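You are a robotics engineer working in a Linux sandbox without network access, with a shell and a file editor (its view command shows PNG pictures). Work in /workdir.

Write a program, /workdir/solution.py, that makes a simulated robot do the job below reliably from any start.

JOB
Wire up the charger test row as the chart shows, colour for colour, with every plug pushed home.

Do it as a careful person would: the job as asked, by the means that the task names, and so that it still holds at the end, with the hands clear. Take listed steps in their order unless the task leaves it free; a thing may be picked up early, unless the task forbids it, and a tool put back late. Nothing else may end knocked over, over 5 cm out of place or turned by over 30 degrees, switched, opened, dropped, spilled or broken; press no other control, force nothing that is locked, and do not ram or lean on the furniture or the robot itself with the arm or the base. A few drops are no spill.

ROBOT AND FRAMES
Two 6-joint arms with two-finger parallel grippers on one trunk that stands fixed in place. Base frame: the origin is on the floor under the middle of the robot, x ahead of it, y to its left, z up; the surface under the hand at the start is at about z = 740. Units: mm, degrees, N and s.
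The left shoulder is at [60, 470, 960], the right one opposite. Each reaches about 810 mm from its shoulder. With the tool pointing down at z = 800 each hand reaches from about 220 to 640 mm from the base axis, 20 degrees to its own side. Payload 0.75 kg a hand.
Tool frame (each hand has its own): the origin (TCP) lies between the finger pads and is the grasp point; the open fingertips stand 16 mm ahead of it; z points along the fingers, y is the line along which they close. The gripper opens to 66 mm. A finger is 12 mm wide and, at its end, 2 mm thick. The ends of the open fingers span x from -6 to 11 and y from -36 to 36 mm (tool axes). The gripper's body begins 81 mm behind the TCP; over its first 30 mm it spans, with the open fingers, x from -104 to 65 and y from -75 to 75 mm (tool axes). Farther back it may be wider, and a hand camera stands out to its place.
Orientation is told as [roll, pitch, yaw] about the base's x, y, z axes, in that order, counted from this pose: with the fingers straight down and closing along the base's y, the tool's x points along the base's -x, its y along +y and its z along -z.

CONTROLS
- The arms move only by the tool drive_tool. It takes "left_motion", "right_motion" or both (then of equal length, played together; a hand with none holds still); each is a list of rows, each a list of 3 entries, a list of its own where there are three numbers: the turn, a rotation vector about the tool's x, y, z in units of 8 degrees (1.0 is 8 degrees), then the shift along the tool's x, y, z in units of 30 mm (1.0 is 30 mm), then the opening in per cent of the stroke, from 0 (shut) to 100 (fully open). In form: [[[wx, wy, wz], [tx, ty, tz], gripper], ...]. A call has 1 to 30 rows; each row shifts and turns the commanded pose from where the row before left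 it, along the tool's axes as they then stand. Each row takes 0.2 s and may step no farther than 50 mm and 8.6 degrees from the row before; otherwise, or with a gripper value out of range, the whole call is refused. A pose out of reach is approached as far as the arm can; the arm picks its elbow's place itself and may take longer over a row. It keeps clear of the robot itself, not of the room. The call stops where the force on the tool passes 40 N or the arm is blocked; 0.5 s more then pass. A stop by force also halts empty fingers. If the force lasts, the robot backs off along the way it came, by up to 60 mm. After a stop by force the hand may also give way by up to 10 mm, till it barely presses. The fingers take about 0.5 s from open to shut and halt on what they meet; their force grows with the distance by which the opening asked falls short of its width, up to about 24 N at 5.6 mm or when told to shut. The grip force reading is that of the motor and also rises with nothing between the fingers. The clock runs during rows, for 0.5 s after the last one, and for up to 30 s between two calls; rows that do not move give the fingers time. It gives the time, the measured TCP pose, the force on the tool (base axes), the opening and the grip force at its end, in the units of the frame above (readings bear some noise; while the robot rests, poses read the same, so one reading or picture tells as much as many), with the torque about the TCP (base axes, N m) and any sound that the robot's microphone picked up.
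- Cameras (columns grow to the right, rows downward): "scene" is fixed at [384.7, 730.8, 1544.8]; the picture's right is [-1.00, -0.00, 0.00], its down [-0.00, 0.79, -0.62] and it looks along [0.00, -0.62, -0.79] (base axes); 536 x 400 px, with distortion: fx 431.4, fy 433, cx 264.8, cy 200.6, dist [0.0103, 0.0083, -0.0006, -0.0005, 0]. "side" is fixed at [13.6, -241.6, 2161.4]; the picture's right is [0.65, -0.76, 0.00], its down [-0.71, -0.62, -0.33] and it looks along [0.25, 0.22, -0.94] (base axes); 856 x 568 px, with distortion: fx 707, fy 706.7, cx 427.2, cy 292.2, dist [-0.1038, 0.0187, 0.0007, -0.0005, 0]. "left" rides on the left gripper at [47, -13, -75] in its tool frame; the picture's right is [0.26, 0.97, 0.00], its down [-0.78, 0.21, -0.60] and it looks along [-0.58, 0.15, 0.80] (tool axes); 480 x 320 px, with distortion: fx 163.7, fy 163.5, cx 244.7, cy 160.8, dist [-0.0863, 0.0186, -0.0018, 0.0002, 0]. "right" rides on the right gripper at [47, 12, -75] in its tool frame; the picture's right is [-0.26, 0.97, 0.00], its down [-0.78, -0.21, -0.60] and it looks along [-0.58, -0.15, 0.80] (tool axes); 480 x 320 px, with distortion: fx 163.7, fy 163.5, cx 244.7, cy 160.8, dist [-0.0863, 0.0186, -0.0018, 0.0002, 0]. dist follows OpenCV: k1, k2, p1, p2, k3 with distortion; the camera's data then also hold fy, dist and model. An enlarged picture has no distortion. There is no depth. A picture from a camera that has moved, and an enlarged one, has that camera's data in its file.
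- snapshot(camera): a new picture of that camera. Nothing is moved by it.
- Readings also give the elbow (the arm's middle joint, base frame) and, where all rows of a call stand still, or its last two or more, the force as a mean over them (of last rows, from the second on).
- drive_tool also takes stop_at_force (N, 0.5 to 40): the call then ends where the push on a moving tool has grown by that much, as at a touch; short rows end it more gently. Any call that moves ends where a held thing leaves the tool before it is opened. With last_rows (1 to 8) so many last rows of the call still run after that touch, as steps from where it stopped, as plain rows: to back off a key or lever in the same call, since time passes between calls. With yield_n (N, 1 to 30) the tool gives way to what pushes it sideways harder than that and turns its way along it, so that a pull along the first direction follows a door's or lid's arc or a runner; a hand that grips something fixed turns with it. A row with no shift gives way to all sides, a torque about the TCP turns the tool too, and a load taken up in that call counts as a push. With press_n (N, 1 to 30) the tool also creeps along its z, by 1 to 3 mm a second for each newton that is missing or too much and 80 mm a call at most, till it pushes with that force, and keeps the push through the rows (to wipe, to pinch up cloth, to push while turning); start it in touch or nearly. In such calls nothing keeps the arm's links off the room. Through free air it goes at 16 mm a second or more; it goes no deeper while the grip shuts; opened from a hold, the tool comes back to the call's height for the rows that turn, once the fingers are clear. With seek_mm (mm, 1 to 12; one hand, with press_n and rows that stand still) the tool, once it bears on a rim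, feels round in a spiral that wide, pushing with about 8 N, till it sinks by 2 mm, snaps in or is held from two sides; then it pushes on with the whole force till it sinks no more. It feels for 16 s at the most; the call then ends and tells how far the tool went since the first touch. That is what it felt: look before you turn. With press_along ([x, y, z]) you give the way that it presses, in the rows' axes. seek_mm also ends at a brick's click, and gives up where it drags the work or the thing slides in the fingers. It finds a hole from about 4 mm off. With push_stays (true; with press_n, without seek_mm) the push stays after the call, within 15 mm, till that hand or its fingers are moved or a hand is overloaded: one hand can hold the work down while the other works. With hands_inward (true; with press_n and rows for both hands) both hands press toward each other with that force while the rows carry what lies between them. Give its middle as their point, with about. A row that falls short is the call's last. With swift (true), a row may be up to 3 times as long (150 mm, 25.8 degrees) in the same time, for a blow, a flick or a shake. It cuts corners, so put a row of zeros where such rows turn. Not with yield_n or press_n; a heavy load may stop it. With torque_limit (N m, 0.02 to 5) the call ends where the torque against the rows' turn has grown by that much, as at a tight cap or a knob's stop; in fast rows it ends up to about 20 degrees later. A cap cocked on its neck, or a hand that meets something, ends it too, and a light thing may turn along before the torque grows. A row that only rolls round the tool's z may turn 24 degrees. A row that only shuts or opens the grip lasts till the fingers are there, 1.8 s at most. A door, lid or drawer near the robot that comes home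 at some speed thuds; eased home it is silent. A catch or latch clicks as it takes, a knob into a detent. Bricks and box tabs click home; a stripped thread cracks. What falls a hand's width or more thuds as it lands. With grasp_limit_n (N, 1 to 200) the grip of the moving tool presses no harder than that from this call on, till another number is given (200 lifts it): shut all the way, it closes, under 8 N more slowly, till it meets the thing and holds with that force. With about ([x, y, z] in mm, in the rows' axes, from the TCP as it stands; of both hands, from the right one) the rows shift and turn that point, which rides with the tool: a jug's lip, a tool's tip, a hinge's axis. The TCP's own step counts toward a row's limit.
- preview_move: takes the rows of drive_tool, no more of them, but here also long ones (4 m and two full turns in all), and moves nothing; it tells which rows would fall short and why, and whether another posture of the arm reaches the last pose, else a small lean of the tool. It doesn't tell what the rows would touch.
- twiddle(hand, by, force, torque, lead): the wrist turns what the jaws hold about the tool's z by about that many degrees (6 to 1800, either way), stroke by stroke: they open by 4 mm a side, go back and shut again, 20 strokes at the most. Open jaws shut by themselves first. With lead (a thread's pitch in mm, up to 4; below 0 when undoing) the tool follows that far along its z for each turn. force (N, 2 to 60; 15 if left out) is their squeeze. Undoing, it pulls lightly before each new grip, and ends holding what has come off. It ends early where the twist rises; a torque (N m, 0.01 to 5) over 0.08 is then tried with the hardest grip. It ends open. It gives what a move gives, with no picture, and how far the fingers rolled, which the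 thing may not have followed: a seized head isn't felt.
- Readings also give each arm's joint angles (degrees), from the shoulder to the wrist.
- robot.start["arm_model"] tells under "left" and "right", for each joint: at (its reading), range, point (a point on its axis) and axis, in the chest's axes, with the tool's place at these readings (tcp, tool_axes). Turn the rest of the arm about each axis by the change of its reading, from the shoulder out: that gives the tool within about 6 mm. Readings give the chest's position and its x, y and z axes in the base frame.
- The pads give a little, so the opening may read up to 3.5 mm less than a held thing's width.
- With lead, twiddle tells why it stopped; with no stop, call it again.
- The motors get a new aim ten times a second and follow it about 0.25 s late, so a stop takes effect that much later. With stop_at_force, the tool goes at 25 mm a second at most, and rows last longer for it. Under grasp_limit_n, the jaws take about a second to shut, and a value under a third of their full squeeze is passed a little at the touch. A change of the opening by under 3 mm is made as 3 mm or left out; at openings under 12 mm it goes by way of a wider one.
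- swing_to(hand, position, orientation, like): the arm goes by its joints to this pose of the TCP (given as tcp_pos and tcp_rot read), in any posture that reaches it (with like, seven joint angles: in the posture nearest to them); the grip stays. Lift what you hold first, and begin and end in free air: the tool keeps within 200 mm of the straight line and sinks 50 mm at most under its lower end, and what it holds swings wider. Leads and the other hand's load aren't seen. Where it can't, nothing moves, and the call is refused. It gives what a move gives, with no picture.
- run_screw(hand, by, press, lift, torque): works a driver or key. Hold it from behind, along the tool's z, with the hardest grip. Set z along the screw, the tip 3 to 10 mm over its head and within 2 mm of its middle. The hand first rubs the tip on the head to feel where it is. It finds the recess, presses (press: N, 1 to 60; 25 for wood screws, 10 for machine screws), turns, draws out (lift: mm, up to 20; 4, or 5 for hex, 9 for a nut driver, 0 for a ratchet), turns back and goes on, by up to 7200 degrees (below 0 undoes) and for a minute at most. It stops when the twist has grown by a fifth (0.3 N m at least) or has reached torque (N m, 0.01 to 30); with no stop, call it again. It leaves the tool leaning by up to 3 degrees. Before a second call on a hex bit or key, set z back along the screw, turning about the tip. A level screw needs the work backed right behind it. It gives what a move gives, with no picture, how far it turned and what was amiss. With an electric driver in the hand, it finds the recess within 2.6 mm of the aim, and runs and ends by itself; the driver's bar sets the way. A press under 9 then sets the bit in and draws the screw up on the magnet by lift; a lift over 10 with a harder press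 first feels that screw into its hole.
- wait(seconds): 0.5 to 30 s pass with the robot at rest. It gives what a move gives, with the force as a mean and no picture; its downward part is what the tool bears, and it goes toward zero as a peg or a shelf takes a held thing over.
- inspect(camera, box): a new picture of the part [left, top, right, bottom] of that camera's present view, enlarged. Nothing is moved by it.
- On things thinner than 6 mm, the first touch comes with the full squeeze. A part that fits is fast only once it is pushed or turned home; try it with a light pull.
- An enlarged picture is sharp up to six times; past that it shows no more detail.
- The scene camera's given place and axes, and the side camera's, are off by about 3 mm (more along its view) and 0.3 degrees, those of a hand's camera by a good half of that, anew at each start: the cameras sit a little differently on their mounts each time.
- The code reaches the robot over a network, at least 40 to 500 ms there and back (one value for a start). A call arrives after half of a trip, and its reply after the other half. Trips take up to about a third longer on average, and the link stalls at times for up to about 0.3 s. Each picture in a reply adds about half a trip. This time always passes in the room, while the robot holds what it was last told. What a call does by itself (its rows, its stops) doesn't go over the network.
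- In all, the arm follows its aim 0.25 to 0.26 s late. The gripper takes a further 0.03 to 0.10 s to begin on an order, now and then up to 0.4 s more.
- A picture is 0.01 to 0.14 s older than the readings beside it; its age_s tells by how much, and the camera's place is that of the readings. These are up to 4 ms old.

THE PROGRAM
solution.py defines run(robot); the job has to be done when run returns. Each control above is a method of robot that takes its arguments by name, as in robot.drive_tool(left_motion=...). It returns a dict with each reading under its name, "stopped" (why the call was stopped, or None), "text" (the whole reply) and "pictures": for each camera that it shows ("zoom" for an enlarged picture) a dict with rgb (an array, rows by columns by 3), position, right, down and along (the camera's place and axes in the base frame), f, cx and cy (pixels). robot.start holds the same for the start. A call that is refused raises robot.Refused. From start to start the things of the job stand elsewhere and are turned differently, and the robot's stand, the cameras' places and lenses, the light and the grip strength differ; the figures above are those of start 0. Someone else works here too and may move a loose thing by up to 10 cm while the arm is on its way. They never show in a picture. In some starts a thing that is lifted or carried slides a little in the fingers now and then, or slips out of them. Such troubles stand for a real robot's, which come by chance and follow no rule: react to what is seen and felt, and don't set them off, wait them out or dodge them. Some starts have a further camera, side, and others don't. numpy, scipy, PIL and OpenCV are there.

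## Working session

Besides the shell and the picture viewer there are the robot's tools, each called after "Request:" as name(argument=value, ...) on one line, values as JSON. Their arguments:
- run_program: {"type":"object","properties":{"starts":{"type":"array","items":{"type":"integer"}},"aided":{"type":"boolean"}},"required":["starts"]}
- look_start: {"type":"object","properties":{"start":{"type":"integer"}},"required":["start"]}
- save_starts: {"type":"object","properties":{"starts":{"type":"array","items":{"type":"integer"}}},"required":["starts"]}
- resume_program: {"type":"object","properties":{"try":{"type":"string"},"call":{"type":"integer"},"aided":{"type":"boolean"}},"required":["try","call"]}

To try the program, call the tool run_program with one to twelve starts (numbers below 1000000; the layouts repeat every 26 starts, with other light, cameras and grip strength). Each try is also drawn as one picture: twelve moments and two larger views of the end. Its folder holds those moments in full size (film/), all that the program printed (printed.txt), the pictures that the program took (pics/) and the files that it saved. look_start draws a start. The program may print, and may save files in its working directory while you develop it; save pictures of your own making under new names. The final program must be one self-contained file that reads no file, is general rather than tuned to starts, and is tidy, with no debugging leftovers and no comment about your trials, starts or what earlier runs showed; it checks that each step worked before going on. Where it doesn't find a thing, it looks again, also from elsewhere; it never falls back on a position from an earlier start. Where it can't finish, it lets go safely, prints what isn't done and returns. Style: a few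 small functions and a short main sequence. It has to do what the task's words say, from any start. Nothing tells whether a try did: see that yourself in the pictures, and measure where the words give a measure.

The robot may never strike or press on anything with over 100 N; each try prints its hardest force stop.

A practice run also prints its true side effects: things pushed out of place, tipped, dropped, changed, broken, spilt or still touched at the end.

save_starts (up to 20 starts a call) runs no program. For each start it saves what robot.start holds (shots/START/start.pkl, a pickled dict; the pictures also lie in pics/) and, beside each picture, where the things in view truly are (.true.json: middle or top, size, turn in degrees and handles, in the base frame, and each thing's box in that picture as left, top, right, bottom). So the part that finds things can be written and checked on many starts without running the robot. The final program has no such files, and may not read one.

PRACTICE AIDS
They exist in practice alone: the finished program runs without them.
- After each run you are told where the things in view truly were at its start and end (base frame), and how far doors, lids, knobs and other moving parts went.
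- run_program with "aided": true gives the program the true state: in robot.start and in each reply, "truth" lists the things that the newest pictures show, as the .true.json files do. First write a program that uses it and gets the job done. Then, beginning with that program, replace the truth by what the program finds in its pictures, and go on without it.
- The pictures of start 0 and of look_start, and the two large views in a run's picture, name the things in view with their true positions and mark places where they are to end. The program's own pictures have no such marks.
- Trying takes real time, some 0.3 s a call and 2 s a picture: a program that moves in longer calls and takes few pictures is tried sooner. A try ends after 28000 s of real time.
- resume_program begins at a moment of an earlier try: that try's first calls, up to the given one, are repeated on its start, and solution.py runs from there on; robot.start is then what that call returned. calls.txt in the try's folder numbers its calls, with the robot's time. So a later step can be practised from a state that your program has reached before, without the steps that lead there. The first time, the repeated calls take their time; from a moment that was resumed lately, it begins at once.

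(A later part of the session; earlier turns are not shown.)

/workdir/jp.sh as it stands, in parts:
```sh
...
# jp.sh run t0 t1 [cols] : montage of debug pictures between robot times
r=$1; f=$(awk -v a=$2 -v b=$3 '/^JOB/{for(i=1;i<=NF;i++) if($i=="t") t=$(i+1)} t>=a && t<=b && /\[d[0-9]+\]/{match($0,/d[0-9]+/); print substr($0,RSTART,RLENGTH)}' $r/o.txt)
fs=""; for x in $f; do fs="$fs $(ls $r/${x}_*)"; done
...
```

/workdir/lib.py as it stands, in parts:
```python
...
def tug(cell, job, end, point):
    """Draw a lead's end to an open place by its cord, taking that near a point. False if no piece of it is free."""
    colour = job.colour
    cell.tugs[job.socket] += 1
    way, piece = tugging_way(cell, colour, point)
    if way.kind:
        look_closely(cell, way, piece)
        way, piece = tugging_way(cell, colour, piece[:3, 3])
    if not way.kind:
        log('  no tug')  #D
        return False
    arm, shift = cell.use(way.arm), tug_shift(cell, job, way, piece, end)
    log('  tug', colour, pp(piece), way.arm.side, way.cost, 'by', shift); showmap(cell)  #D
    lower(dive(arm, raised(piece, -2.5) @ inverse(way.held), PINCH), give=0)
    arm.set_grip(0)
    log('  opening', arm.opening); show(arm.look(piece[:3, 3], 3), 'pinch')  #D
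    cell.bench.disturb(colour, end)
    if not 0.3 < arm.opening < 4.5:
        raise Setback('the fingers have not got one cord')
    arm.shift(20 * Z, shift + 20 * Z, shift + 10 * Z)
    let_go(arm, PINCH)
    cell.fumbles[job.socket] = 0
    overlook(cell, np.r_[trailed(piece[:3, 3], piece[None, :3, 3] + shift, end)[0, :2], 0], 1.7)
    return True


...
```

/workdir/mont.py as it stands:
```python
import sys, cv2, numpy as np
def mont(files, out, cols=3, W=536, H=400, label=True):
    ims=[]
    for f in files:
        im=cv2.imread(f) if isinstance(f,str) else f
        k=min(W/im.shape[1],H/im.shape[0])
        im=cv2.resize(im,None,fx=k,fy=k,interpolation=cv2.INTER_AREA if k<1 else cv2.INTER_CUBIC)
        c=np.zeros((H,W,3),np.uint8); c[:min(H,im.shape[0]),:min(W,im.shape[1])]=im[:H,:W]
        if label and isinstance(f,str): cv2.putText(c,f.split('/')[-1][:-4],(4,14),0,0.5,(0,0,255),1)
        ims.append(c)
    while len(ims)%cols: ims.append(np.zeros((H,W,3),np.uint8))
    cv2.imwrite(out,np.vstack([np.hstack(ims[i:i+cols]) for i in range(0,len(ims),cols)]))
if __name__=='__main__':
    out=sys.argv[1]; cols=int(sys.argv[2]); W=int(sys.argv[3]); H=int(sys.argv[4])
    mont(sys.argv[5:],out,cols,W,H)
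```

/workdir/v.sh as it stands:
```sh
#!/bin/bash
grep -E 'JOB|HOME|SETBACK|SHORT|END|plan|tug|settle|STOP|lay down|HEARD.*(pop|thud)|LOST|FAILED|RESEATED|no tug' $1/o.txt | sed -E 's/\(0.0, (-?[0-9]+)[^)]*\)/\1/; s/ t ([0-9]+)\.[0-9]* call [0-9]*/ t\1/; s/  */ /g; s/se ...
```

Request:
run_program(starts=[1,2,4,5,6,7])

```text
start 1: the program ran to its end; ended at 1766 s after 1222 calls; force stops 2, the hardest at 40 N; side effects: none; picture: runs/026_start1/film.png
truly, at the start (base frame, mm): red lead middle [395.0, 172.0, 743.0]; red plug middle [397.0, 336.0, 746.0], turned 3.0 degrees; red plug middle [384.0, 9.0, 746.0], turned 176.0 degrees; yellow lead middle [303.0, -255.0, 743.0]; yellow plug middle [324.0, -88.0, 746.0], turned -13.0 degrees; yellow plug middle [288.0, -423.0, 746.0], turned 174.0 degrees; green lead middle [268.0, -107.0, 742.0]; green plug middle [281.0, 208.0, 746.0], turned -2.0 degrees; green plug middle [256.0, -423.0, 746.0], turned 178.0 degrees; black lead middle [355.0, 34.0, 743.0]; black plug middle [361.0, 231.0, 747.0], turned 6.0 degrees; black plug middle [344.0, -164.0, 746.0], turned 179.0 degrees; blue lead middle [320.0, 33.0, 742.0]; blue plug middle [318.0, 348.0, 746.0], turned 0.0 degrees; blue plug middle [323.0, -282.0, 746.0], turned -180.0 degrees; white lead middle [387.0, 244.0, 743.0]
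truly, at the end (base frame, mm): red lead middle [421.0, 278.0, 758.0]; red plug middle [502.0, 319.0, 770.0], turned 79.0 degrees; red plug middle [489.0, 195.0, 774.0], turned -96.0 degrees; yellow lead middle [396.0, 73.0, 764.0]; yellow plug middle [485.0, 155.0, 775.0], turned -95.0 degrees; yellow plug middle [469.0, 2.0, 770.0], turned -96.0 degrees; green lead middle [334.0, -91.0, 751.0]; green plug middle [481.0, 115.0, 774.0], turned -95.0 degrees; green plug middle [435.0, -313.0, 770.0], turned -97.0 degrees; black lead middle [375.0, -6.0, 758.0]; black plug middle [477.0, 75.0, 773.0], turned -96.0 degrees; black plug middle [456.0, -123.0, 774.0], turned -97.0 degrees; blue lead middle [357.0, 59.0, 759.0]; blue plug middle [496.0, 265.0, 808.0], turned -95.0 degrees; blue plug middle [451.0, -164.0, 775.0], turned -96.0 degrees; white lead middle [378.0, -114.0, 765.0]

start 2: the program ran to its end; ended at 2263 s after 1304 calls; force stops 5, the hardest at 40 N; side effects: none; picture: runs/026_start2/film.png
truly, at the start (base frame, mm): red lead middle [425.0, 189.0, 743.0]; red plug middle [472.0, 345.0, 746.0], turned -16.0 degrees; red plug middle [386.0, 31.0, 746.0], turned 169.0 degrees; yellow lead middle [260.0, -217.0, 743.0]; yellow plug middle [330.0, -64.0, 746.0], turned -25.0 degrees; yellow plug middle [190.0, -369.0, 746.0], turned 155.0 degrees; green lead middle [371.0, -4.0, 742.0]; green plug middle [419.0, 308.0, 746.0], turned -8.0 degrees; green plug middle [334.0, -318.0, 746.0], turned 172.0 degrees; black lead middle [347.0, -25.0, 743.0]; black plug middle [360.0, 173.0, 746.0], turned -4.0 degrees; black plug middle [334.0, -224.0, 746.0], turned 176.0 degrees; blue lead middle [247.0, 103.0, 742.0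]; blue plug middle [282.0, 417.0, 746.0], turned -7.0 degrees; blue plug middle [212.0, -210.0, 746.0], turned 174.0 degrees; white lead middle [314.0, 165.0, 743.0]
truly, at the end (base frame, mm): red lead middle [414.0, 267.0, 757.0]; red plug middle [502.0, 319.0, 770.0], turned -96.0 degrees; red plug middle [489.0, 195.0, 774.0], turned -96.0 degrees; yellow lead middle [393.0, 89.0, 761.0]; yellow plug middle [485.0, 155.0, 774.0], turned -96.0 degrees; yellow plug middle [469.0, 3.0, 770.0], turned -96.0 degrees; green lead middle [343.0, -74.0, 749.0]; green plug middle [481.0, 115.0, 774.0], turned -96.0 degrees; green plug middle [436.0, -313.0, 770.0], turned -97.0 degrees; black lead middle [373.0, -12.0, 759.0]; black plug middle [476.0, 75.0, 775.0], turned -150.0 degrees; black plug middle [456.0, -123.0, 774.0], turned -76.0 degrees; blue lead middle [353.0, 63.0, 761.0]; blue plug middle [496.0, 265.0, 808.0], turned -94.0 degrees; blue plug middle [451.0, -164.0, 774.0], turned -96.0 degrees; white lead middle [377.0, -114.0, 767.0]

start 4: the program ran to its end; ended at 7605 s after 4453 calls; force stops 21, the hardest at 43 N; side effects: none; picture: runs/026_start4/film.png
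truly, at the start (base frame, mm): red lead middle [484.0, 133.0, 743.0]; red plug middle [499.0, 295.0, 746.0], turned -7.0 degrees; red plug middle [483.0, -30.0, 746.0], turned -176.0 degrees; yellow lead middle [336.0, -267.0, 744.0]; yellow plug middle [319.0, -100.0, 746.0], turned 6.0 degrees; yellow plug middle [344.0, -435.0, 746.0], turned 179.0 degrees; green lead middle [387.0, 6.0, 742.0]; green plug middle [463.0, 312.0, 746.0], turned -13.0 degrees; green plug middle [312.0, -298.0, 746.0], turned 178.0 degrees; black lead middle [405.0, -23.0, 744.0]; black plug middle [284.0, 129.0, 746.0], turned 48.0 degrees; black plug middle [470.0, -207.0, 746.0], turned -174.0 degrees; blue lead middle [292.0, -54.0, 742.0]; blue plug middle [354.0, 255.0, 746.0], turned -11.0 degrees; blue plug middle [230.0, -363.0, 746.0], turned 169.0 degrees; white lead middle [473.0, 262.0, 744.0]
truly, at the end (base frame, mm): red lead middle [487.0, 183.0, 763.0]; red plug middle [552.0, 268.0, 770.0], turned -77.0 degrees; red plug middle [539.0, 145.0, 774.0], turned 177.0 degrees; yellow lead middle [442.0, 30.0, 756.0]; yellow plug middle [535.0, 104.0, 774.0], turned -94.0 degrees; yellow plug middle [519.0, -47.0, 769.0], turned -97.0 degrees; green lead middle [388.0, -135.0, 750.0]; green plug middle [531.0, 65.0, 774.0], turned -95.0 degrees; green plug middle [485.0, -364.0, 770.0], turned -96.0 degrees; black lead middle [458.0, -77.0, 774.0]; black plug middle [504.0, -173.0, 774.0], turned -97.0 degrees; black plug middle [526.0, 26.0, 773.0], turned 83.0 degrees; blue lead middle [414.0, 27.0, 761.0]; blue plug middle [546.0, 215.0, 808.0], turned -94.0 degrees; blue plug middle [501.0, -214.0, 774.0], turned 84.0 degrees; white lead middle [450.0, -197.0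, 771.0]
Not done: 1 plug(s) of the black lead are not home.
Not done: 1 plug(s) of the orange lead are not home.

start 5: the program ran to its end; ended at 1739 s after 1074 calls; force stops 1, the hardest at 40 N; side effects: none; picture: runs/026_start5/film.png
truly, at the start (base frame, mm): red lead middle [517.0, 317.0, 743.0]; red plug middle [527.0, 479.0, 746.0], turned -4.0 degrees; red plug middle [507.0, 154.0, 746.0], turned 176.0 degrees; yellow lead middle [388.0, -183.0, 743.0]; yellow plug middle [375.0, -15.0, 746.0], turned 4.0 degrees; yellow plug middle [401.0, -350.0, 746.0], turned -176.0 degrees; green lead middle [345.0, 39.0, 742.0]; green plug middle [435.0, 342.0, 746.0], turned -19.0 degrees; green plug middle [268.0, -267.0, 746.0], turned 166.0 degrees; black lead middle [402.0, 35.0, 743.0]; black plug middle [409.0, 234.0, 746.0], turned -4.0 degrees; black plug middle [398.0, -163.0, 746.0], turned 179.0 degrees; blue lead middle [267.0, 99.0, 742.0]; blue plug middle [310.0, 411.0, 746.0], turned -8.0 degrees; blue plug middle [224.0, -214.0, 746.0], turned 172.0 degrees; white lead middle [405.0, 328.0, 743.0]
truly, at the end (base frame, mm): red lead middle [466.0, 353.0, 756.0]; red plug middle [552.0, 419.0, 770.0], turned -96.0 degrees; red plug middle [538.0, 294.0, 774.0], turned -95.0 degrees; yellow lead middle [455.0, 210.0, 763.0]; yellow plug middle [535.0, 256.0, 774.0], turned -99.0 degrees; yellow plug middle [519.0, 104.0, 770.0], turned -99.0 degrees; green lead middle [384.0, 10.0, 753.0]; green plug middle [531.0, 215.0, 774.0], turned -94.0 degrees; green plug middle [486.0, -214.0, 770.0], turned -96.0 degrees; black lead middle [422.0, 83.0, 757.0]; black plug middle [527.0, 175.0, 774.0], turned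 -96.0 degrees; black plug middle [505.0, -25.0, 774.0], turned -93.0 degrees; blue lead middle [403.0, 165.0, 760.0]; blue plug middle [546.0, 365.0, 807.0], turned -95.0 degrees; blue plug middle [501.0, -64.0, 774.0], turned -96.0 degrees; white lead middle [427.0, -18.0, 767.0]

start 6: the program ran to its end; ended at 2129 s after 1364 calls; force stops 6, the hardest at 40 N; side effects: none; picture: runs/026_start6/film.png
truly, at the start (base frame, mm): red lead middle [477.0, 196.0, 743.0]; red plug middle [524.0, 350.0, 746.0], turned -10.0 degrees; red plug middle [386.0, 65.0, 746.0], turned 133.0 degrees; yellow lead middle [391.0, -219.0, 744.0]; yellow plug middle [458.0, -65.0, 749.0], turned -26.0 degrees; yellow plug middle [338.0, -378.0, 746.0], turned 165.0 degrees; green lead middle [287.0, -46.0, 742.0]; green plug middle [319.0, 268.0, 746.0], turned -6.0 degrees; green plug middle [256.0, -360.0, 746.0], turned 174.0 degrees; black lead middle [447.0, -79.0, 743.0]; black plug middle [447.0, 119.0, 750.0], turned 5.0 degrees; black plug middle [429.0, -276.0, 746.0], turned 172.0 degrees; blue lead middle [230.0, -144.0, 742.0]; blue plug middle [263.0, 170.0, 746.0], turned -6.0 degrees; blue plug middle [198.0, -457.0, 746.0], turned 174.0 degrees; white lead middle [406.0, 113.0, 743.0]
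truly, at the end (base frame, mm): red lead middle [413.0, 168.0, 758.0]; red plug middle [502.0, 219.0, 770.0], turned -96.0 degrees; red plug middle [489.0, 94.0, 774.0], turned -95.0 degrees; yellow lead middle [393.0, -13.0, 757.0]; yellow plug middle [485.0, 54.0, 774.0], turned -94.0 degrees; yellow plug middle [469.0, -97.0, 770.0], turned -97.0 degrees; green lead middle [337.0, -183.0, 750.0]; green plug middle [480.0, 15.0, 774.0], turned -95.0 degrees; green plug middle [436.0, -413.0, 770.0], turned -97.0 degrees; black lead middle [379.0, -104.0, 758.0]; black plug middle [477.0, -24.0, 774.0], turned -147.0 degrees; black plug middle [456.0, -223.0, 773.0], turned 26.0 degrees; blue lead middle [356.0, -38.0, 761.0]; blue plug middle [496.0, 166.0, 808.0], turned -96.0 degrees; blue plug middle [451.0, -263.0, 774.0], turned -97.0 degrees; white lead middle [379.0, -214.0, 781.0]

start 7: the program ran to its end; ended at 1858 s after 1252 calls; force stops 0; side effects: none; picture: runs/026_start7/film.png
truly, at the start (base frame, mm): red lead middle [543.0, 336.0, 743.0]; red plug middle [610.0, 484.0, 746.0], turned -29.0 degrees; red plug middle [485.0, 183.0, 746.0], turned 158.0 degrees; yellow lead middle [396.0, -243.0, 743.0]; yellow plug middle [479.0, -97.0, 746.0], turned -31.0 degrees; yellow plug middle [317.0, -391.0, 746.0], turned 151.0 degrees; green lead middle [383.0, 33.0, 743.0]; green plug middle [455.0, 333.0, 746.0], turned 0.0 degrees; green plug middle [307.0, -268.0, 746.0], turned 174.0 degrees; black lead middle [416.0, 74.0, 743.0]; black plug middle [440.0, 270.0, 746.0], turned -10.0 degrees; black plug middle [400.0, -124.0, 746.0], turned 178.0 degrees; blue lead middle [337.0, 99.0, 743.0]; blue plug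 middle [319.0, 412.0, 746.0], turned 5.0 degrees; blue plug middle [374.0, -212.0, 746.0], turned -172.0 degrees; white lead middle [393.0, 318.0, 743.0]
truly, at the end (base frame, mm): red lead middle [462.0, 318.0, 758.0]; red plug middle [552.0, 369.0, 770.0], turned -96.0 degrees; red plug middle [539.0, 245.0, 774.0], turned -96.0 degrees; yellow lead middle [444.0, 138.0, 758.0]; yellow plug middle [535.0, 205.0, 774.0], turned -96.0 degrees; yellow plug middle [519.0, 53.0, 770.0], turned -95.0 degrees; green lead middle [401.0, -38.0, 751.0]; green plug middle [531.0, 165.0, 774.0], turned -96.0 degrees; green plug middle [486.0, -263.0, 770.0], turned -96.0 degrees; black lead middle [424.0, 39.0, 756.0]; black plug middle [527.0, 125.0, 774.0], turned -96.0 degrees; black plug middle [506.0, -73.0, 774.0], turned -96.0 degrees; blue lead middle [413.0, 116.0, 761.0]; blue plug middle [546.0, 315.0, 808.0], turned -95.0 degrees; blue plug middle [501.0, -114.0, 774.0], turned -96.0 degrees; white lead middle [428.0, -64.0, 768.0]
```

```bash
cd /workdir; for s in 1 2 4 5 6 7; do grep END runs/026_start$s/o.txt; done; ./v.sh runs/026_start4 150 | head -75
```

```text
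END 14 {} real 1122.55615568161
END 14 {} real 1234.5499646663666
END 12 {'black': [(0.0, 99.5, 33.9)], 'orange': [(0.0, -219.5, 33.9)]} real 4495.096673965454
END 14 {} real 962.156858921051
END 14 {} real 1224.9939637184143
END 14 {} real 1154.9893107414246

red 219 [-51 40 -80] ASIDE#0 t98|stage L 0 (35, 12) r 1 cl 0 0|lay down [-180 260 90] tw -3
white -179 [-155 175 -110] ASIDE#0 t144|stage L 0 (20, 0) r 0 cl 0 0|lay down [-120 -40 -60] tw -0
white -179 [-116 -44 -60] ASIDE#1 t201|stage R 0 (20, 0) r 0 cl 0 0|lay down [-100 -120 -30] tw 0
orange -219 [-161 29 100] ASIDE#0 t243|stage R 0 (20, 0) r 0 cl 14 0|lay down [-100 -180 -60] tw 2
black -99 [-45 -137 -80]#0 t290|stage R 0 (20, 12) r 0 cl 0 0|lay down [-100 -60 -60] tw 3
black -99 [-99 -73 -90]#1 t331|insert R 0 (20, 0) r 0 cl 0 0|HOME
black 99 [-265 178 150]#0 t389|insert R 1 (35, 0) r 1 cl 0 0|FAILED|lay down [-100 80 0] tw -0
black 99 [-96 86 10]#1 t708|insert L 0 (35, 0) r 1 cl 0 0|HOME
white -179 [-110 177 70]#2 t785|stage L 0 (20, 0) r -0 cl 9 0|lay down [-120 0 -30] tw 0
white -27 [-27 489 70]#0 t833
white -27 [-95 -3 -60]#0 t838|stage R 0 (20, 12) r -63 cl 0 0|lay down [-100 40 30] tw -89
white -27 [-86 48 0]#1 t881|stage R 0 (20, 12) r -69 cl 0 0|lay down [-100 120 30] tw -88
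white -27 [-96 128 30]#2 t934|stage L 0 (20, 0) r -89 cl 0 0|lay down [-200 40 -30] tw -89
white -179 [-186 51 0]#3 t982|insert R 0 (30, 16) r 32 cl 0 0|settle 3|HOME
white -27 False#3 t1109
white -27 [-75 -134 100]#3 t1112|stage R 0 (20, 0) r 1 cl 26 4|SETBACK outer something is under the fingers
white -27 [-78 -132 100]#4 t1137|stage R 0 (20, 0) r -0 cl 24 6|tug white [-107 -144 -42] R 0 by [-15 -57 0]
white -27 [-54 -131 -30]#5 t1171|stage R 1 (35, 12) r -0 cl 20 5|SETBACK outer another lead has come up with the plug
white -27 False#6 t1204
yellow 179 [-206 -47 100]#0 t1207|stage R 0 (20, 0) r 1 cl 0 0|lay down [-100 120 30] tw -0
yellow 179 [-99 117 30]#1 t1260|insert L 0 (30, 0) r 1 cl 0 0|HOME
yellow 27 [-147 -380 -90]#0 t1329
yellow 27 False#0 t1337
yellow 27 [-164 -77 -90]#0 t1347|stage R 0 (20, 0) r -0 cl 15 0|lay down [-100 20 0] tw -1
yellow 27 [-108 -4 -40]#1 t1381|insert R 0 (30, 0) r -0 cl 0 0|HOME
orange -346 [-134 -302 -80]#0 t1440|insert R 0 (20, 0) r 3 cl 0 0|HOME
orange -219 [-24 -134 -40]#1 t1498
green -292 [-194 -244 -90]#0 t1501|insert R 0 (30, 0) r -4 cl 0 0|HOME
green 139 [-107 383 80]#0 t1574
green 139 False#0 t1580
green 139 [-138 269 90]#0 t1585|stage L 0 (20, 0) r 1 cl 15 12|tug green [-137 198 -90] L 0 by [-50 -86 0]
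green 139 [-182 182 90]#1 t1625|insert L 0 (30, 0) r 2 cl 5 0|settle -0|HOME
red 346 [-98 377 70]#0 t1716|insert L 0 (25, 0) r 1 cl 0 0|HOME
red 219 [-193 260 50]#1 t1797
red 219 [-181 313 60]#1 t1801|insert L 0 (30, -5) r -10 cl 1 0|SETBACK outer something is under the fingers
red 219 [-183 310 60]#2 t1822|insert L 0 (30, -7) r -15 cl 0 0|tug red [-179 245 54] L 0 by [30 -51 0]
red 219 [-170 263 90]#3 t1855|insert L 0 (30, -5) r -11 cl 0 0|settle -1|HOME
orange -219 [-51 -103 20] ASIDE#1 t1934|None None inf None r -87 cl 12 0|tug orange [-78 -114 42] R 0 by [-84 -84 0]|pop, POP
LOST black -99 False
LOST black 99 False
orange -219 [-131 -155 40]#2 t1996|stage R 0 (5, 12) r -76 cl 0 0|lay down [-120 -160 0] tw 89
orange -219 [-119 -161 40]#3 t2031|stage R 0 (5, 0) r -89 cl 5 1|lay down [-180 -280 -30] tw -89
black 99 [-35 11 20]#2 t2071|POP
LOST orange -346 False
black 99 [-62 -11 20]#2 t2101|stage R 0 (20, 0) r -1 cl 3 0|lay down [-180 140 60] tw -1
blue 292 [-215 316 90]#0 t2149|insert L 0 (30, 0) r 0 cl 0 0|HOME
orange -346 [-240 -312 170]#1 t2229
orange -346 [-51 14 -10]#1 t2239
orange -346 [-93 -19 -80]#1 t2248|insert R 0 (20, 0) r 5 cl 0 0|settle -13|HOME
black 99 [-180 137 70]#3 t2328
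black 99 [-71 -160 50]#3 t2335
black 99 [-85 -131 80]#3 t2345|stage R 0 (5, -12) r -16 cl 0 0|lay down [-120 0 -30] tw 0
black 99 [-104 -26 30]#4 t2385
black 99 [-27 1 40]#4 t2389
black 99 [-73 -33 40]#4 t2392
black 99 [-13 -4 50]#4 t2396
black 99 [-200 -138 90]#4 t2399
black 99 False#4 t2404
white -27 [-37 -178 -80]#6 t2416|None None inf None r 2 cl 1 2|no tug
white -27 [-34 -173 -90]#7 t2419|None None inf None r 2 cl 0 3|no tug
white -27 [-34 -175 -90]#8 t2422|None None inf None r 2 cl 0 2|no tug
white -27 [-36 -173 -90]#9 t2424|None None inf None r 2 cl 0 2|no tug
orange -219 [-109 -107 140]#4 t2426|insert R 0 (20, 0) r -1 cl 0 0|HOME
blue -139 [-258 -239 -100]#0 t2492|stage R 0 (20, -12) r 0 cl 5 0|lay down [-140 -160 0] tw -4
blue -139 [-141 -176 -30]#1 t2533|insert R 0 (30, 0) r 0 cl 0 0|HOME
black 99 [-83 -17 50]#4 t2601|stage R 0 (20, -22) r -35 cl 0 0|lay down [-100 0 0] tw 1
black 99 [-114 8 40]#5 t2637|stage R 0 (20, -12) r -24 cl 0 0|lay down [-120 0 0] tw -1
black -99 [-230 -251 160]#2 t2675
black -99 [-33 -145 -70]#2 t2683
black -99 [-194 -265 -160]#2 t2690|stage R 0 (20, 0) r -10 cl 0 0|lay down [-120 -160 90] tw -1
black -99 [-134 -160 90]#3 t2744|insert R 1 (35, -11) r -22 cl 0 0|settle 3|STOP force|STOP force|STOP force|HOME
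black 99 [-132 9 40]#6 t2889
black 99 [-120 -24 60]#6 t2892|stage R 0 (20, -12) r -14 cl 0 0|lay down [-120 0 -30] tw -0
black 99 [-93 -33 20]#7 t2928
```

```bash
cd /workdir && cat > jp2.sh <<'E'
#!/bin/bash
# jp2.sh run t0 t1 pattern [cols W H]: montage of the debug pictures whose names match
r=$1; f=$(awk -v a=$2 -v b=$3 '/^JOB/{for(i=1;i<=NF;i++) if($i=="t") t=$(i+1)} t>=a && t<=b && /\[d[0-9]+\]/{match($0,/d[0-9]+/); print substr($0,RSTART,RLENGTH)}' $r/o.txt)
fs=$(for x in $f; do ls $r/${x}_*; done | grep -E "$4"); echo $fs | wc -w
python3 mont.py m.png ${5:-5} ${6:-384} ${7:-256} $fs
E
chmod +x jp2.sh; ./jp2.sh runs/026_start4 90 1205 'survey|laid|map'
```

```text
21
```

View /workdir/m.png

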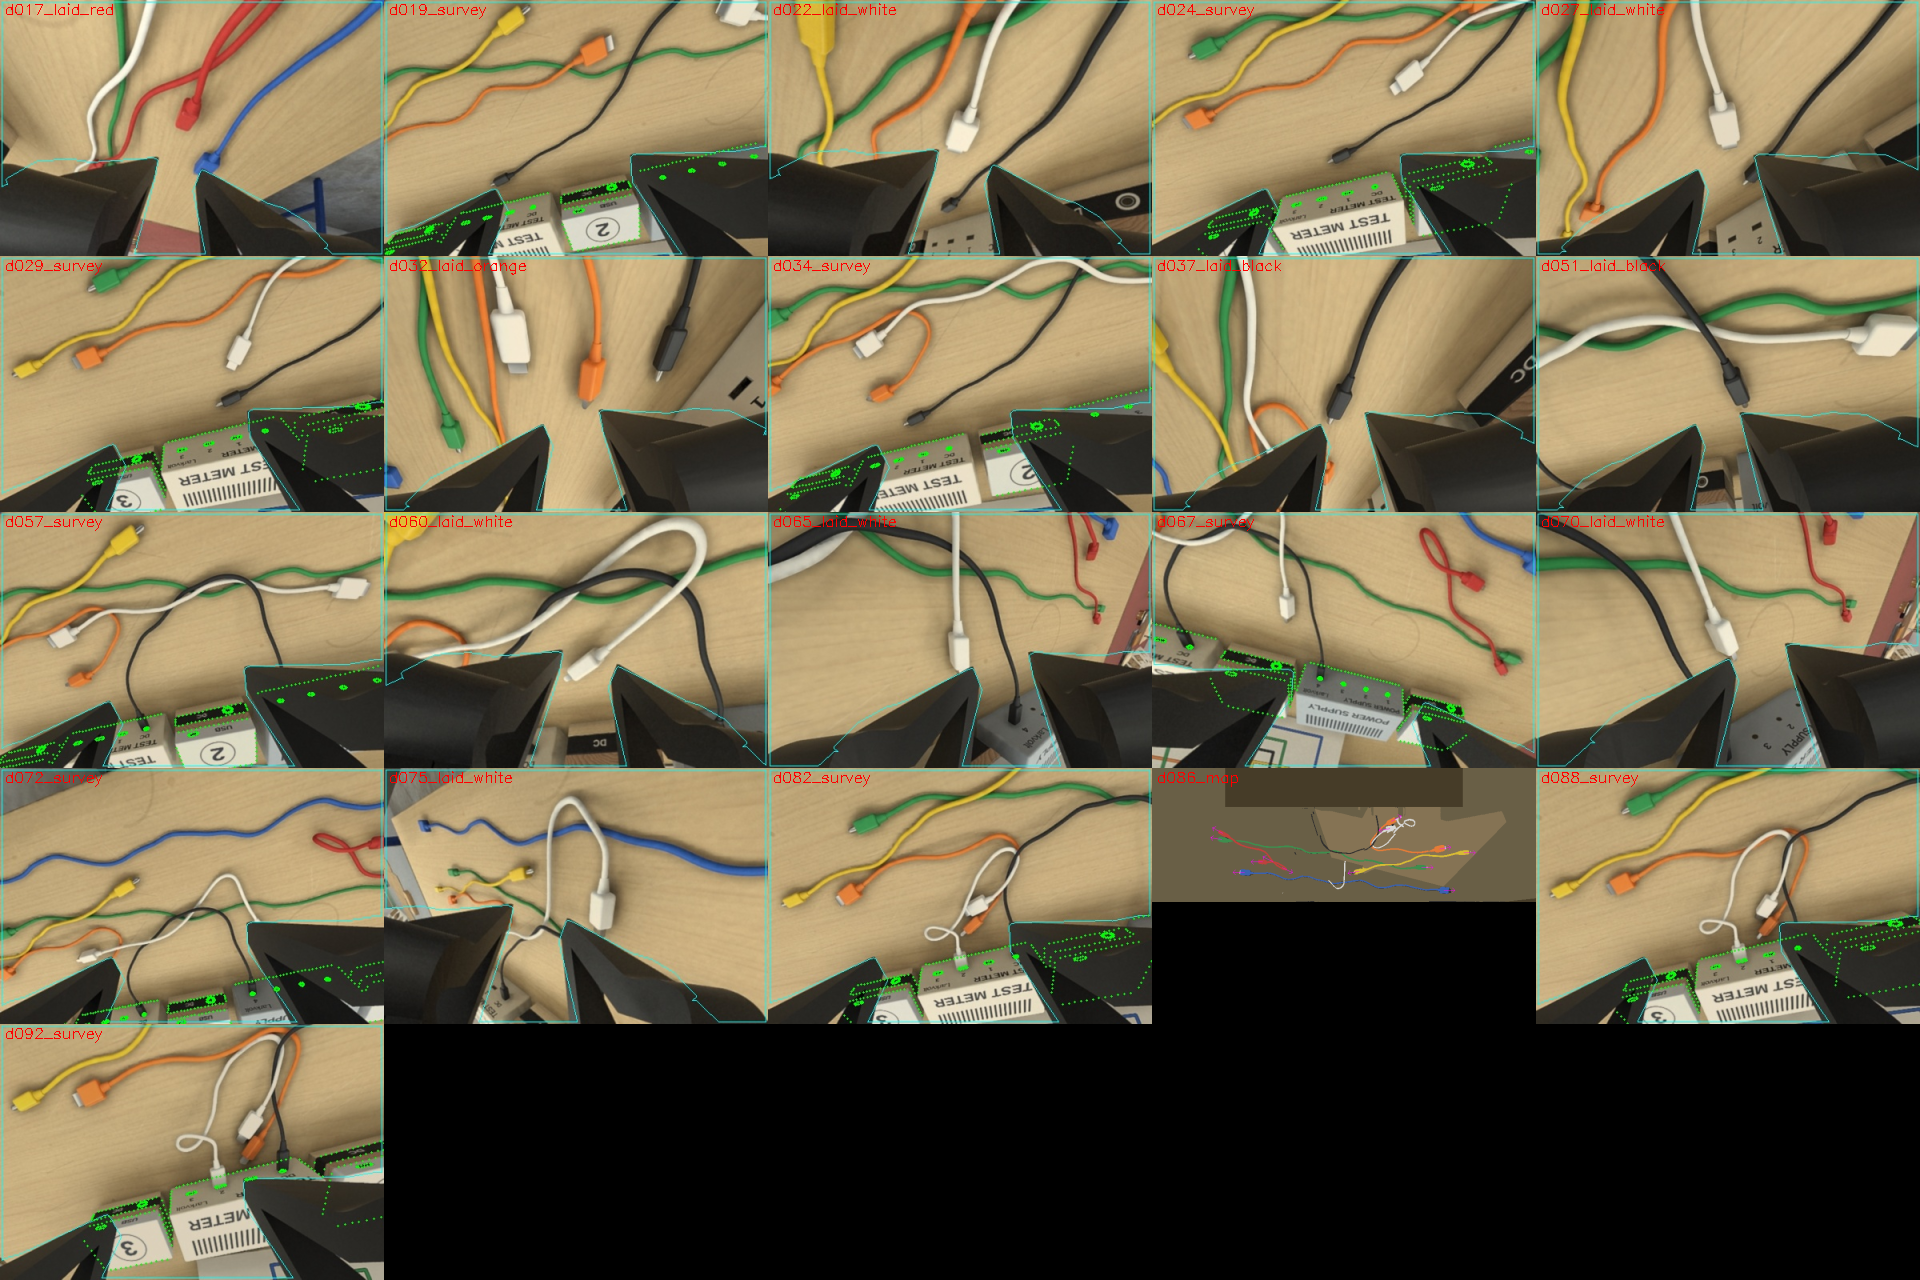

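```bash
cd /workdir && ./v.sh runs/026_start4 135 | tail -n +76 | grep -E '\||LOST' | sed 's/None None inf None/NONE/; s/SETBACK outer/SB/; s/another lead has come up with the plug/SNAG/; s/something is under the fingers/UNDER/; s/the fingers have not got one cord/MISS/; s/ (\([0-9]*\), \(-\?[0-9]*\)) r/ r/'
```

```text
black 99 [-81 -2 40]#7 t2975|stage R 0 r 20 cl 0 0|lay down [-120 0 0] tw -0
black 99 [-118 1 40]#8 t3010|stage R 0 r 20 cl 0 0|lay down [-100 0 -30] tw -1
black 99 [-105 -0 40]#9 t3044|stage R 0 r 18 cl 0 0|lay down [-140 -0 -30] tw -0
black 99 [-149 -11 50]#10 t3083|stage R 0 r 13 cl 0 0|lay down [-120 0 -30] tw -1
black 99 [-120 0 30]#11 t3120|stage R 0 r 10 cl 0 0|lay down [-100 -0 -30] tw -2
black 99 [-101 2 20]#12 t3167|stage R 0 r 10 cl 0 0|lay down [-240 100 60] tw -0|pop, POP
LOST orange -346 False
LOST orange -219 False
orange -346 [-58 -283 -70]#2 t3242|stage R 0 r 82 cl 0 0|lay down [-100 -360 -30] tw 88
orange -346 [-86 -358 -100]#3 t3288|stage R 0 r 89 cl 0 0|lay down [-100 -200 30] tw 88
orange -346 [-80 -195 -10]#4 t3333|stage R 0 r -58 cl 3 0|lay down [-100 -320 -30] tw 89
orange -346 [-96 -326 -50]#5 t3370|stage R 0 r 89 cl 0 0|lay down [-140 -340 -60] tw -89
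orange -346 [-144 -334 -70]#6 t3403|stage R 0 r 88 cl 0 0|lay down [-200 -300 -60] tw -88
orange -346 [-203 -306 -90]#7 t3434|stage R 0 r -89 cl 0 0|lay down [-100 -200 -30] tw 89
orange -346 [-91 -201 -10]#8 t3479|stage R 0 r 88 cl 0 0|lay down [-100 -200 30] tw 88
orange -346 [-89 -198 10]#9 t3512|stage R 0 r -67 cl 0 0|lay down [-180 -260 -30] tw 89
orange -219 [-32 -145 30]#5 t3553|NONE r 52 cl 11 0|tug orange [-150 -162 18] R 0 by [-96 -25 0]|SB the finger
orange -219 [-34 -153 20]#6 t3583|NONE r 56 cl 19 3|tug orange [-135 -156 30] R 0 by [-96 -25 0]|SB the finger
white -27 False#10 t3608|no tug
orange -219 [-40 -162 0]#7 t3683|NONE r 80 cl 10 0|tug orange [-152 -159 24] R 0 by [-96 -25 0]
orange -219 [-92 -152 -10]#8 t3717|insert R 0 r 0 cl 0 15|HOME
orange -346 [-174 -274 -60]#10 t3776|stage R 0 r -61 cl 0 0|lay down [-180 -280 -30] tw -88
orange -346 [-180 -293 -60]#11 t3815|stage R 0 r -70 cl 0 0|lay down [-100 -220 -0] tw -89
orange -346 [-104 -222 10]#12 t3856|insert R 1 r -2 cl 0 0|settle -0|HOME
white -27 False#11 t3943|no tug
white -27 False#12 t4025|no tug
white -27 False#13 t4092|no tug
white -27 False#14 t4165|no tug
white -27 False#15 t4233|no tug
white -27 False#16 t4312|no tug
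black 99 [-176 -62 110]#13 t4376|stage R 0 r 9 cl 8 2|SB SNAG
black 99 [-167 -53 100]#14 t4429|stage R 0 r 9 cl 2 1|tug black [-107 -95 -18] R 0 by [-36 -135 0]|pop, POP
LOST blue -139 False
LOST blue 292 False
blue 292 [-72 -161 50]#1 t4498|stage R 1 r -7 cl 5 3|lay down [-200 120 90] tw -6
blue -139 [-207 97 60]#2 t4546|insert R 0 r -1 cl 0 3|STOP force|HOME
blue 292 [-14 256 80]#2 t4618|NONE r -2 cl 0 0|tug blue [-84 99 -90] L 1 by [-160 0 0]|SB the fingers have not
blue 292 [-28 267 70]#3 t4658|NONE r -6 cl 0 0|tug blue [-81 98 -90] L 2 by [-160 0 0]|SB the fingers have not
blue 292 [-27 263 70]#4 t4698|NONE r -8 cl 0 0|tug blue [-83 96 -90] L 1 by [-154 41 0]|SB the fingers have no
blue 292 [-26 267 80]#5 t4733|NONE r -7 cl 0 0|tug blue [-92 60 54] R 1 by [-160 0 0]|POP
LOST yellow 27 False
LOST black -99 -1
black -99 [-14 -101 4]#4 t4805|insert R 0 r 0 cl 0 3|STOP force|STOP force|STOP force|STOP force|RESEATED
yellow 27 [-39 -20 -30]#2 t4837|insert R 0 r 1 cl 0 0|STOP force|HOME
blue 292 [-50 217 10]#6 t4931|stage L 1 r 8 cl 16 22|lay down [-140 260 60] tw -2|POP
LOST red 219 False
red 219 [-91 281 30]#4 t5005|insert L 0 r 13 cl 3 0|HOME
blue 292 [-139 263 50]#7 t5057|insert L 0 r 0 cl 0 0|HOME
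black 99 [-173 -67 90]#15 t5149|stage R 0 r 18 cl 1 2|lay down [-220 40 0] tw -1|POP
LOST orange -219 False
orange -219 False#9 t5237|tug orange [-84 -207 -90] R 0 by [-40 -69 0]|SB MISS
orange -219 [-92 -137 90]#10 t5343|stage R 0 r 88 cl 28 52|SB the plug is not as it was
orange -219 False#11 t5471|tug orange [-98 -191 -60] R 0 by [15 -57 0]|SB MISS
orange -219 [-98 -136 80]#12 t5507|stage R 1 r -72 cl 21 37|POP|lay down [-100 -200 30] tw 89|POP
LOST black -99 False
LOST blue -139 False
black -99 [-20 -150 20]#5 t5590|NONE r -0 cl 8 1|tug black [-164 -105 -30] R 0 by [-103 60 0]
blue -139 [-99 -130 30]#3 t5627|stage R 0 r 30 cl 13 7|lay down [-160 -100 0] tw -2
blue -139 [-164 -93 20]#4 t5660|insert R 0 r 9 cl 0 0|settle 0|HOME
black -99 [-69 -107 10]#6 t5733|insert R 0 r 2 cl 0 0|HOME
white -27 [-39 -159 -40]#17 t5801|NONE r -0 cl 10 8|no tug
white -27 [-44 -158 -40]#18 t5806|NONE r -0 cl 10 8|no tug
white -27 [-44 -158 -40]#19 t5809|NONE r -0 cl 11 8|no tug
white -27 [-44 -158 -40]#20 t5811|NONE r -0 cl 11 8|no tug
orange -219 False#13 t5936|tug orange [-99 -210 -90] R 0 by [-0 -80 0]
orange -219 [-96 -172 70]#14 t5983|insert R 2 r -26 cl 28 36|settle 20|lay down [-100 -220 90] tw -0
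orange -219 [-115 -200 50]#15 t6036|stage R 0 r -89 cl 0 0|lay down [-140 -340 -30] tw 88
black 99 [-90 -187 -110]#16 t6096|stage R 0 r 0 cl 13 0|SB the plug is not as it was
black 99 [-169 -10 60]#17 t6124|stage R 0 r -3 cl 10 0|tug black [-117 -77 -36] R 0 by [-138 -80 0]|POP
LOST blue -139 False
blue -139 [-82 -144 10]#5 t6189|stage R 0 r -2 cl 17 19|tug blue [-207 -117 -66] R 0 by [-25 96 0]
blue -139 [-109 -122 -20]#6 t6229|insert R 0 r 12 cl 9 5|HOME
orange -219 [-139 -284 -10]#16 t6289|insert R 0 r 0 cl 0 0|settle 1|lay down [-140 -320 -30] tw -0
orange -219 [-151 -310 -10]#17 t6343|insert R 1 r -1 cl 0 1|STOP force|
orange -219 [-153 -308 -10]#18 t6361|stage R 1 r 0 cl 0 0|lay down [-140 -300 -30] tw -3
orange -219 [-144 -297 -30]#19 t6395|insert R 0 r -1 cl 0 0|STOP force|
orange -219 [-142 -297 -30]#20 t6419|insert R 1 r 0 cl 0 0|STOP force|
orange -219 [-156 -290 -10]#21 t6440|stage R 0 r 1 cl 0 0|lay down [-160 -320 -30] tw -3
black 99 [-296 -96 80]#18 t6469|insert L 0 r -3 cl 0 0|settle 0|SETBACK the plug has shifted in the fingers|lay down [-100 80 -
black 99 [-95 78 -30]#19 t6552|stage R 1 r -5 cl 0 0|lay down [-240 0 -90] tw -0
black 99 [-228 -6 10]#20 t6600|insert L 2 r 20 cl 3 0|HOME
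white -27 [-42 -126 -20]#21 t6690|stage R 2 r 76 cl 18 10|SB the plug is not as it was
white -27 False#22 t6716|tug white [-92 -114 -6] R 0 by [-77 20 0]|STOP force|
white -27 False#23 t6814|tug white [-90 -114 -6] R 0 by [-77 20 0]
white -27 [-105 -126 0]#24 t6841|insert R 0 r 0 cl 0 0|HOME
orange -219 [-169 -318 0]#22 t6898|insert R 1 r -1 cl 0 0|settle -13|SETBACK no way to the socket with this hold|lay down [-140
orange -219 [-165 -344 -10]#23 t6955|insert R 1 r -3 cl 0 0|STOP force|
orange -219 [-165 -342 -10]#24 t6984|stage R 1 r -0 cl 0 2|lay down [-100 -320 60] tw -4
orange -219 [-92 -333 60]#25 t7020|insert R 1 r -2 cl 3 0|settle -22|SETBACK no way to the socket with this hold|lay down [-120
LOST blue 292 -1
blue 292 [-14 289 6]#8 t7096|insert L 0 r 2 cl 0 0|STOP force|STOP force|STOP force|STOP force|STOP force|STOP force|RESEATED
LOST black 99 False
black 99 False#21 t7207|no tug
black 99 False#22 t7322|no tug
black 99 False#23 t7409|tug black [-80 -26 42] R 0 by [-15 57 0]|STOP force|
black 99 False#24 t7460|tug black [-90 -36 42] R 0 by [0 60 0]|SB MISS
black 99 False#25 t7542|no tug
```

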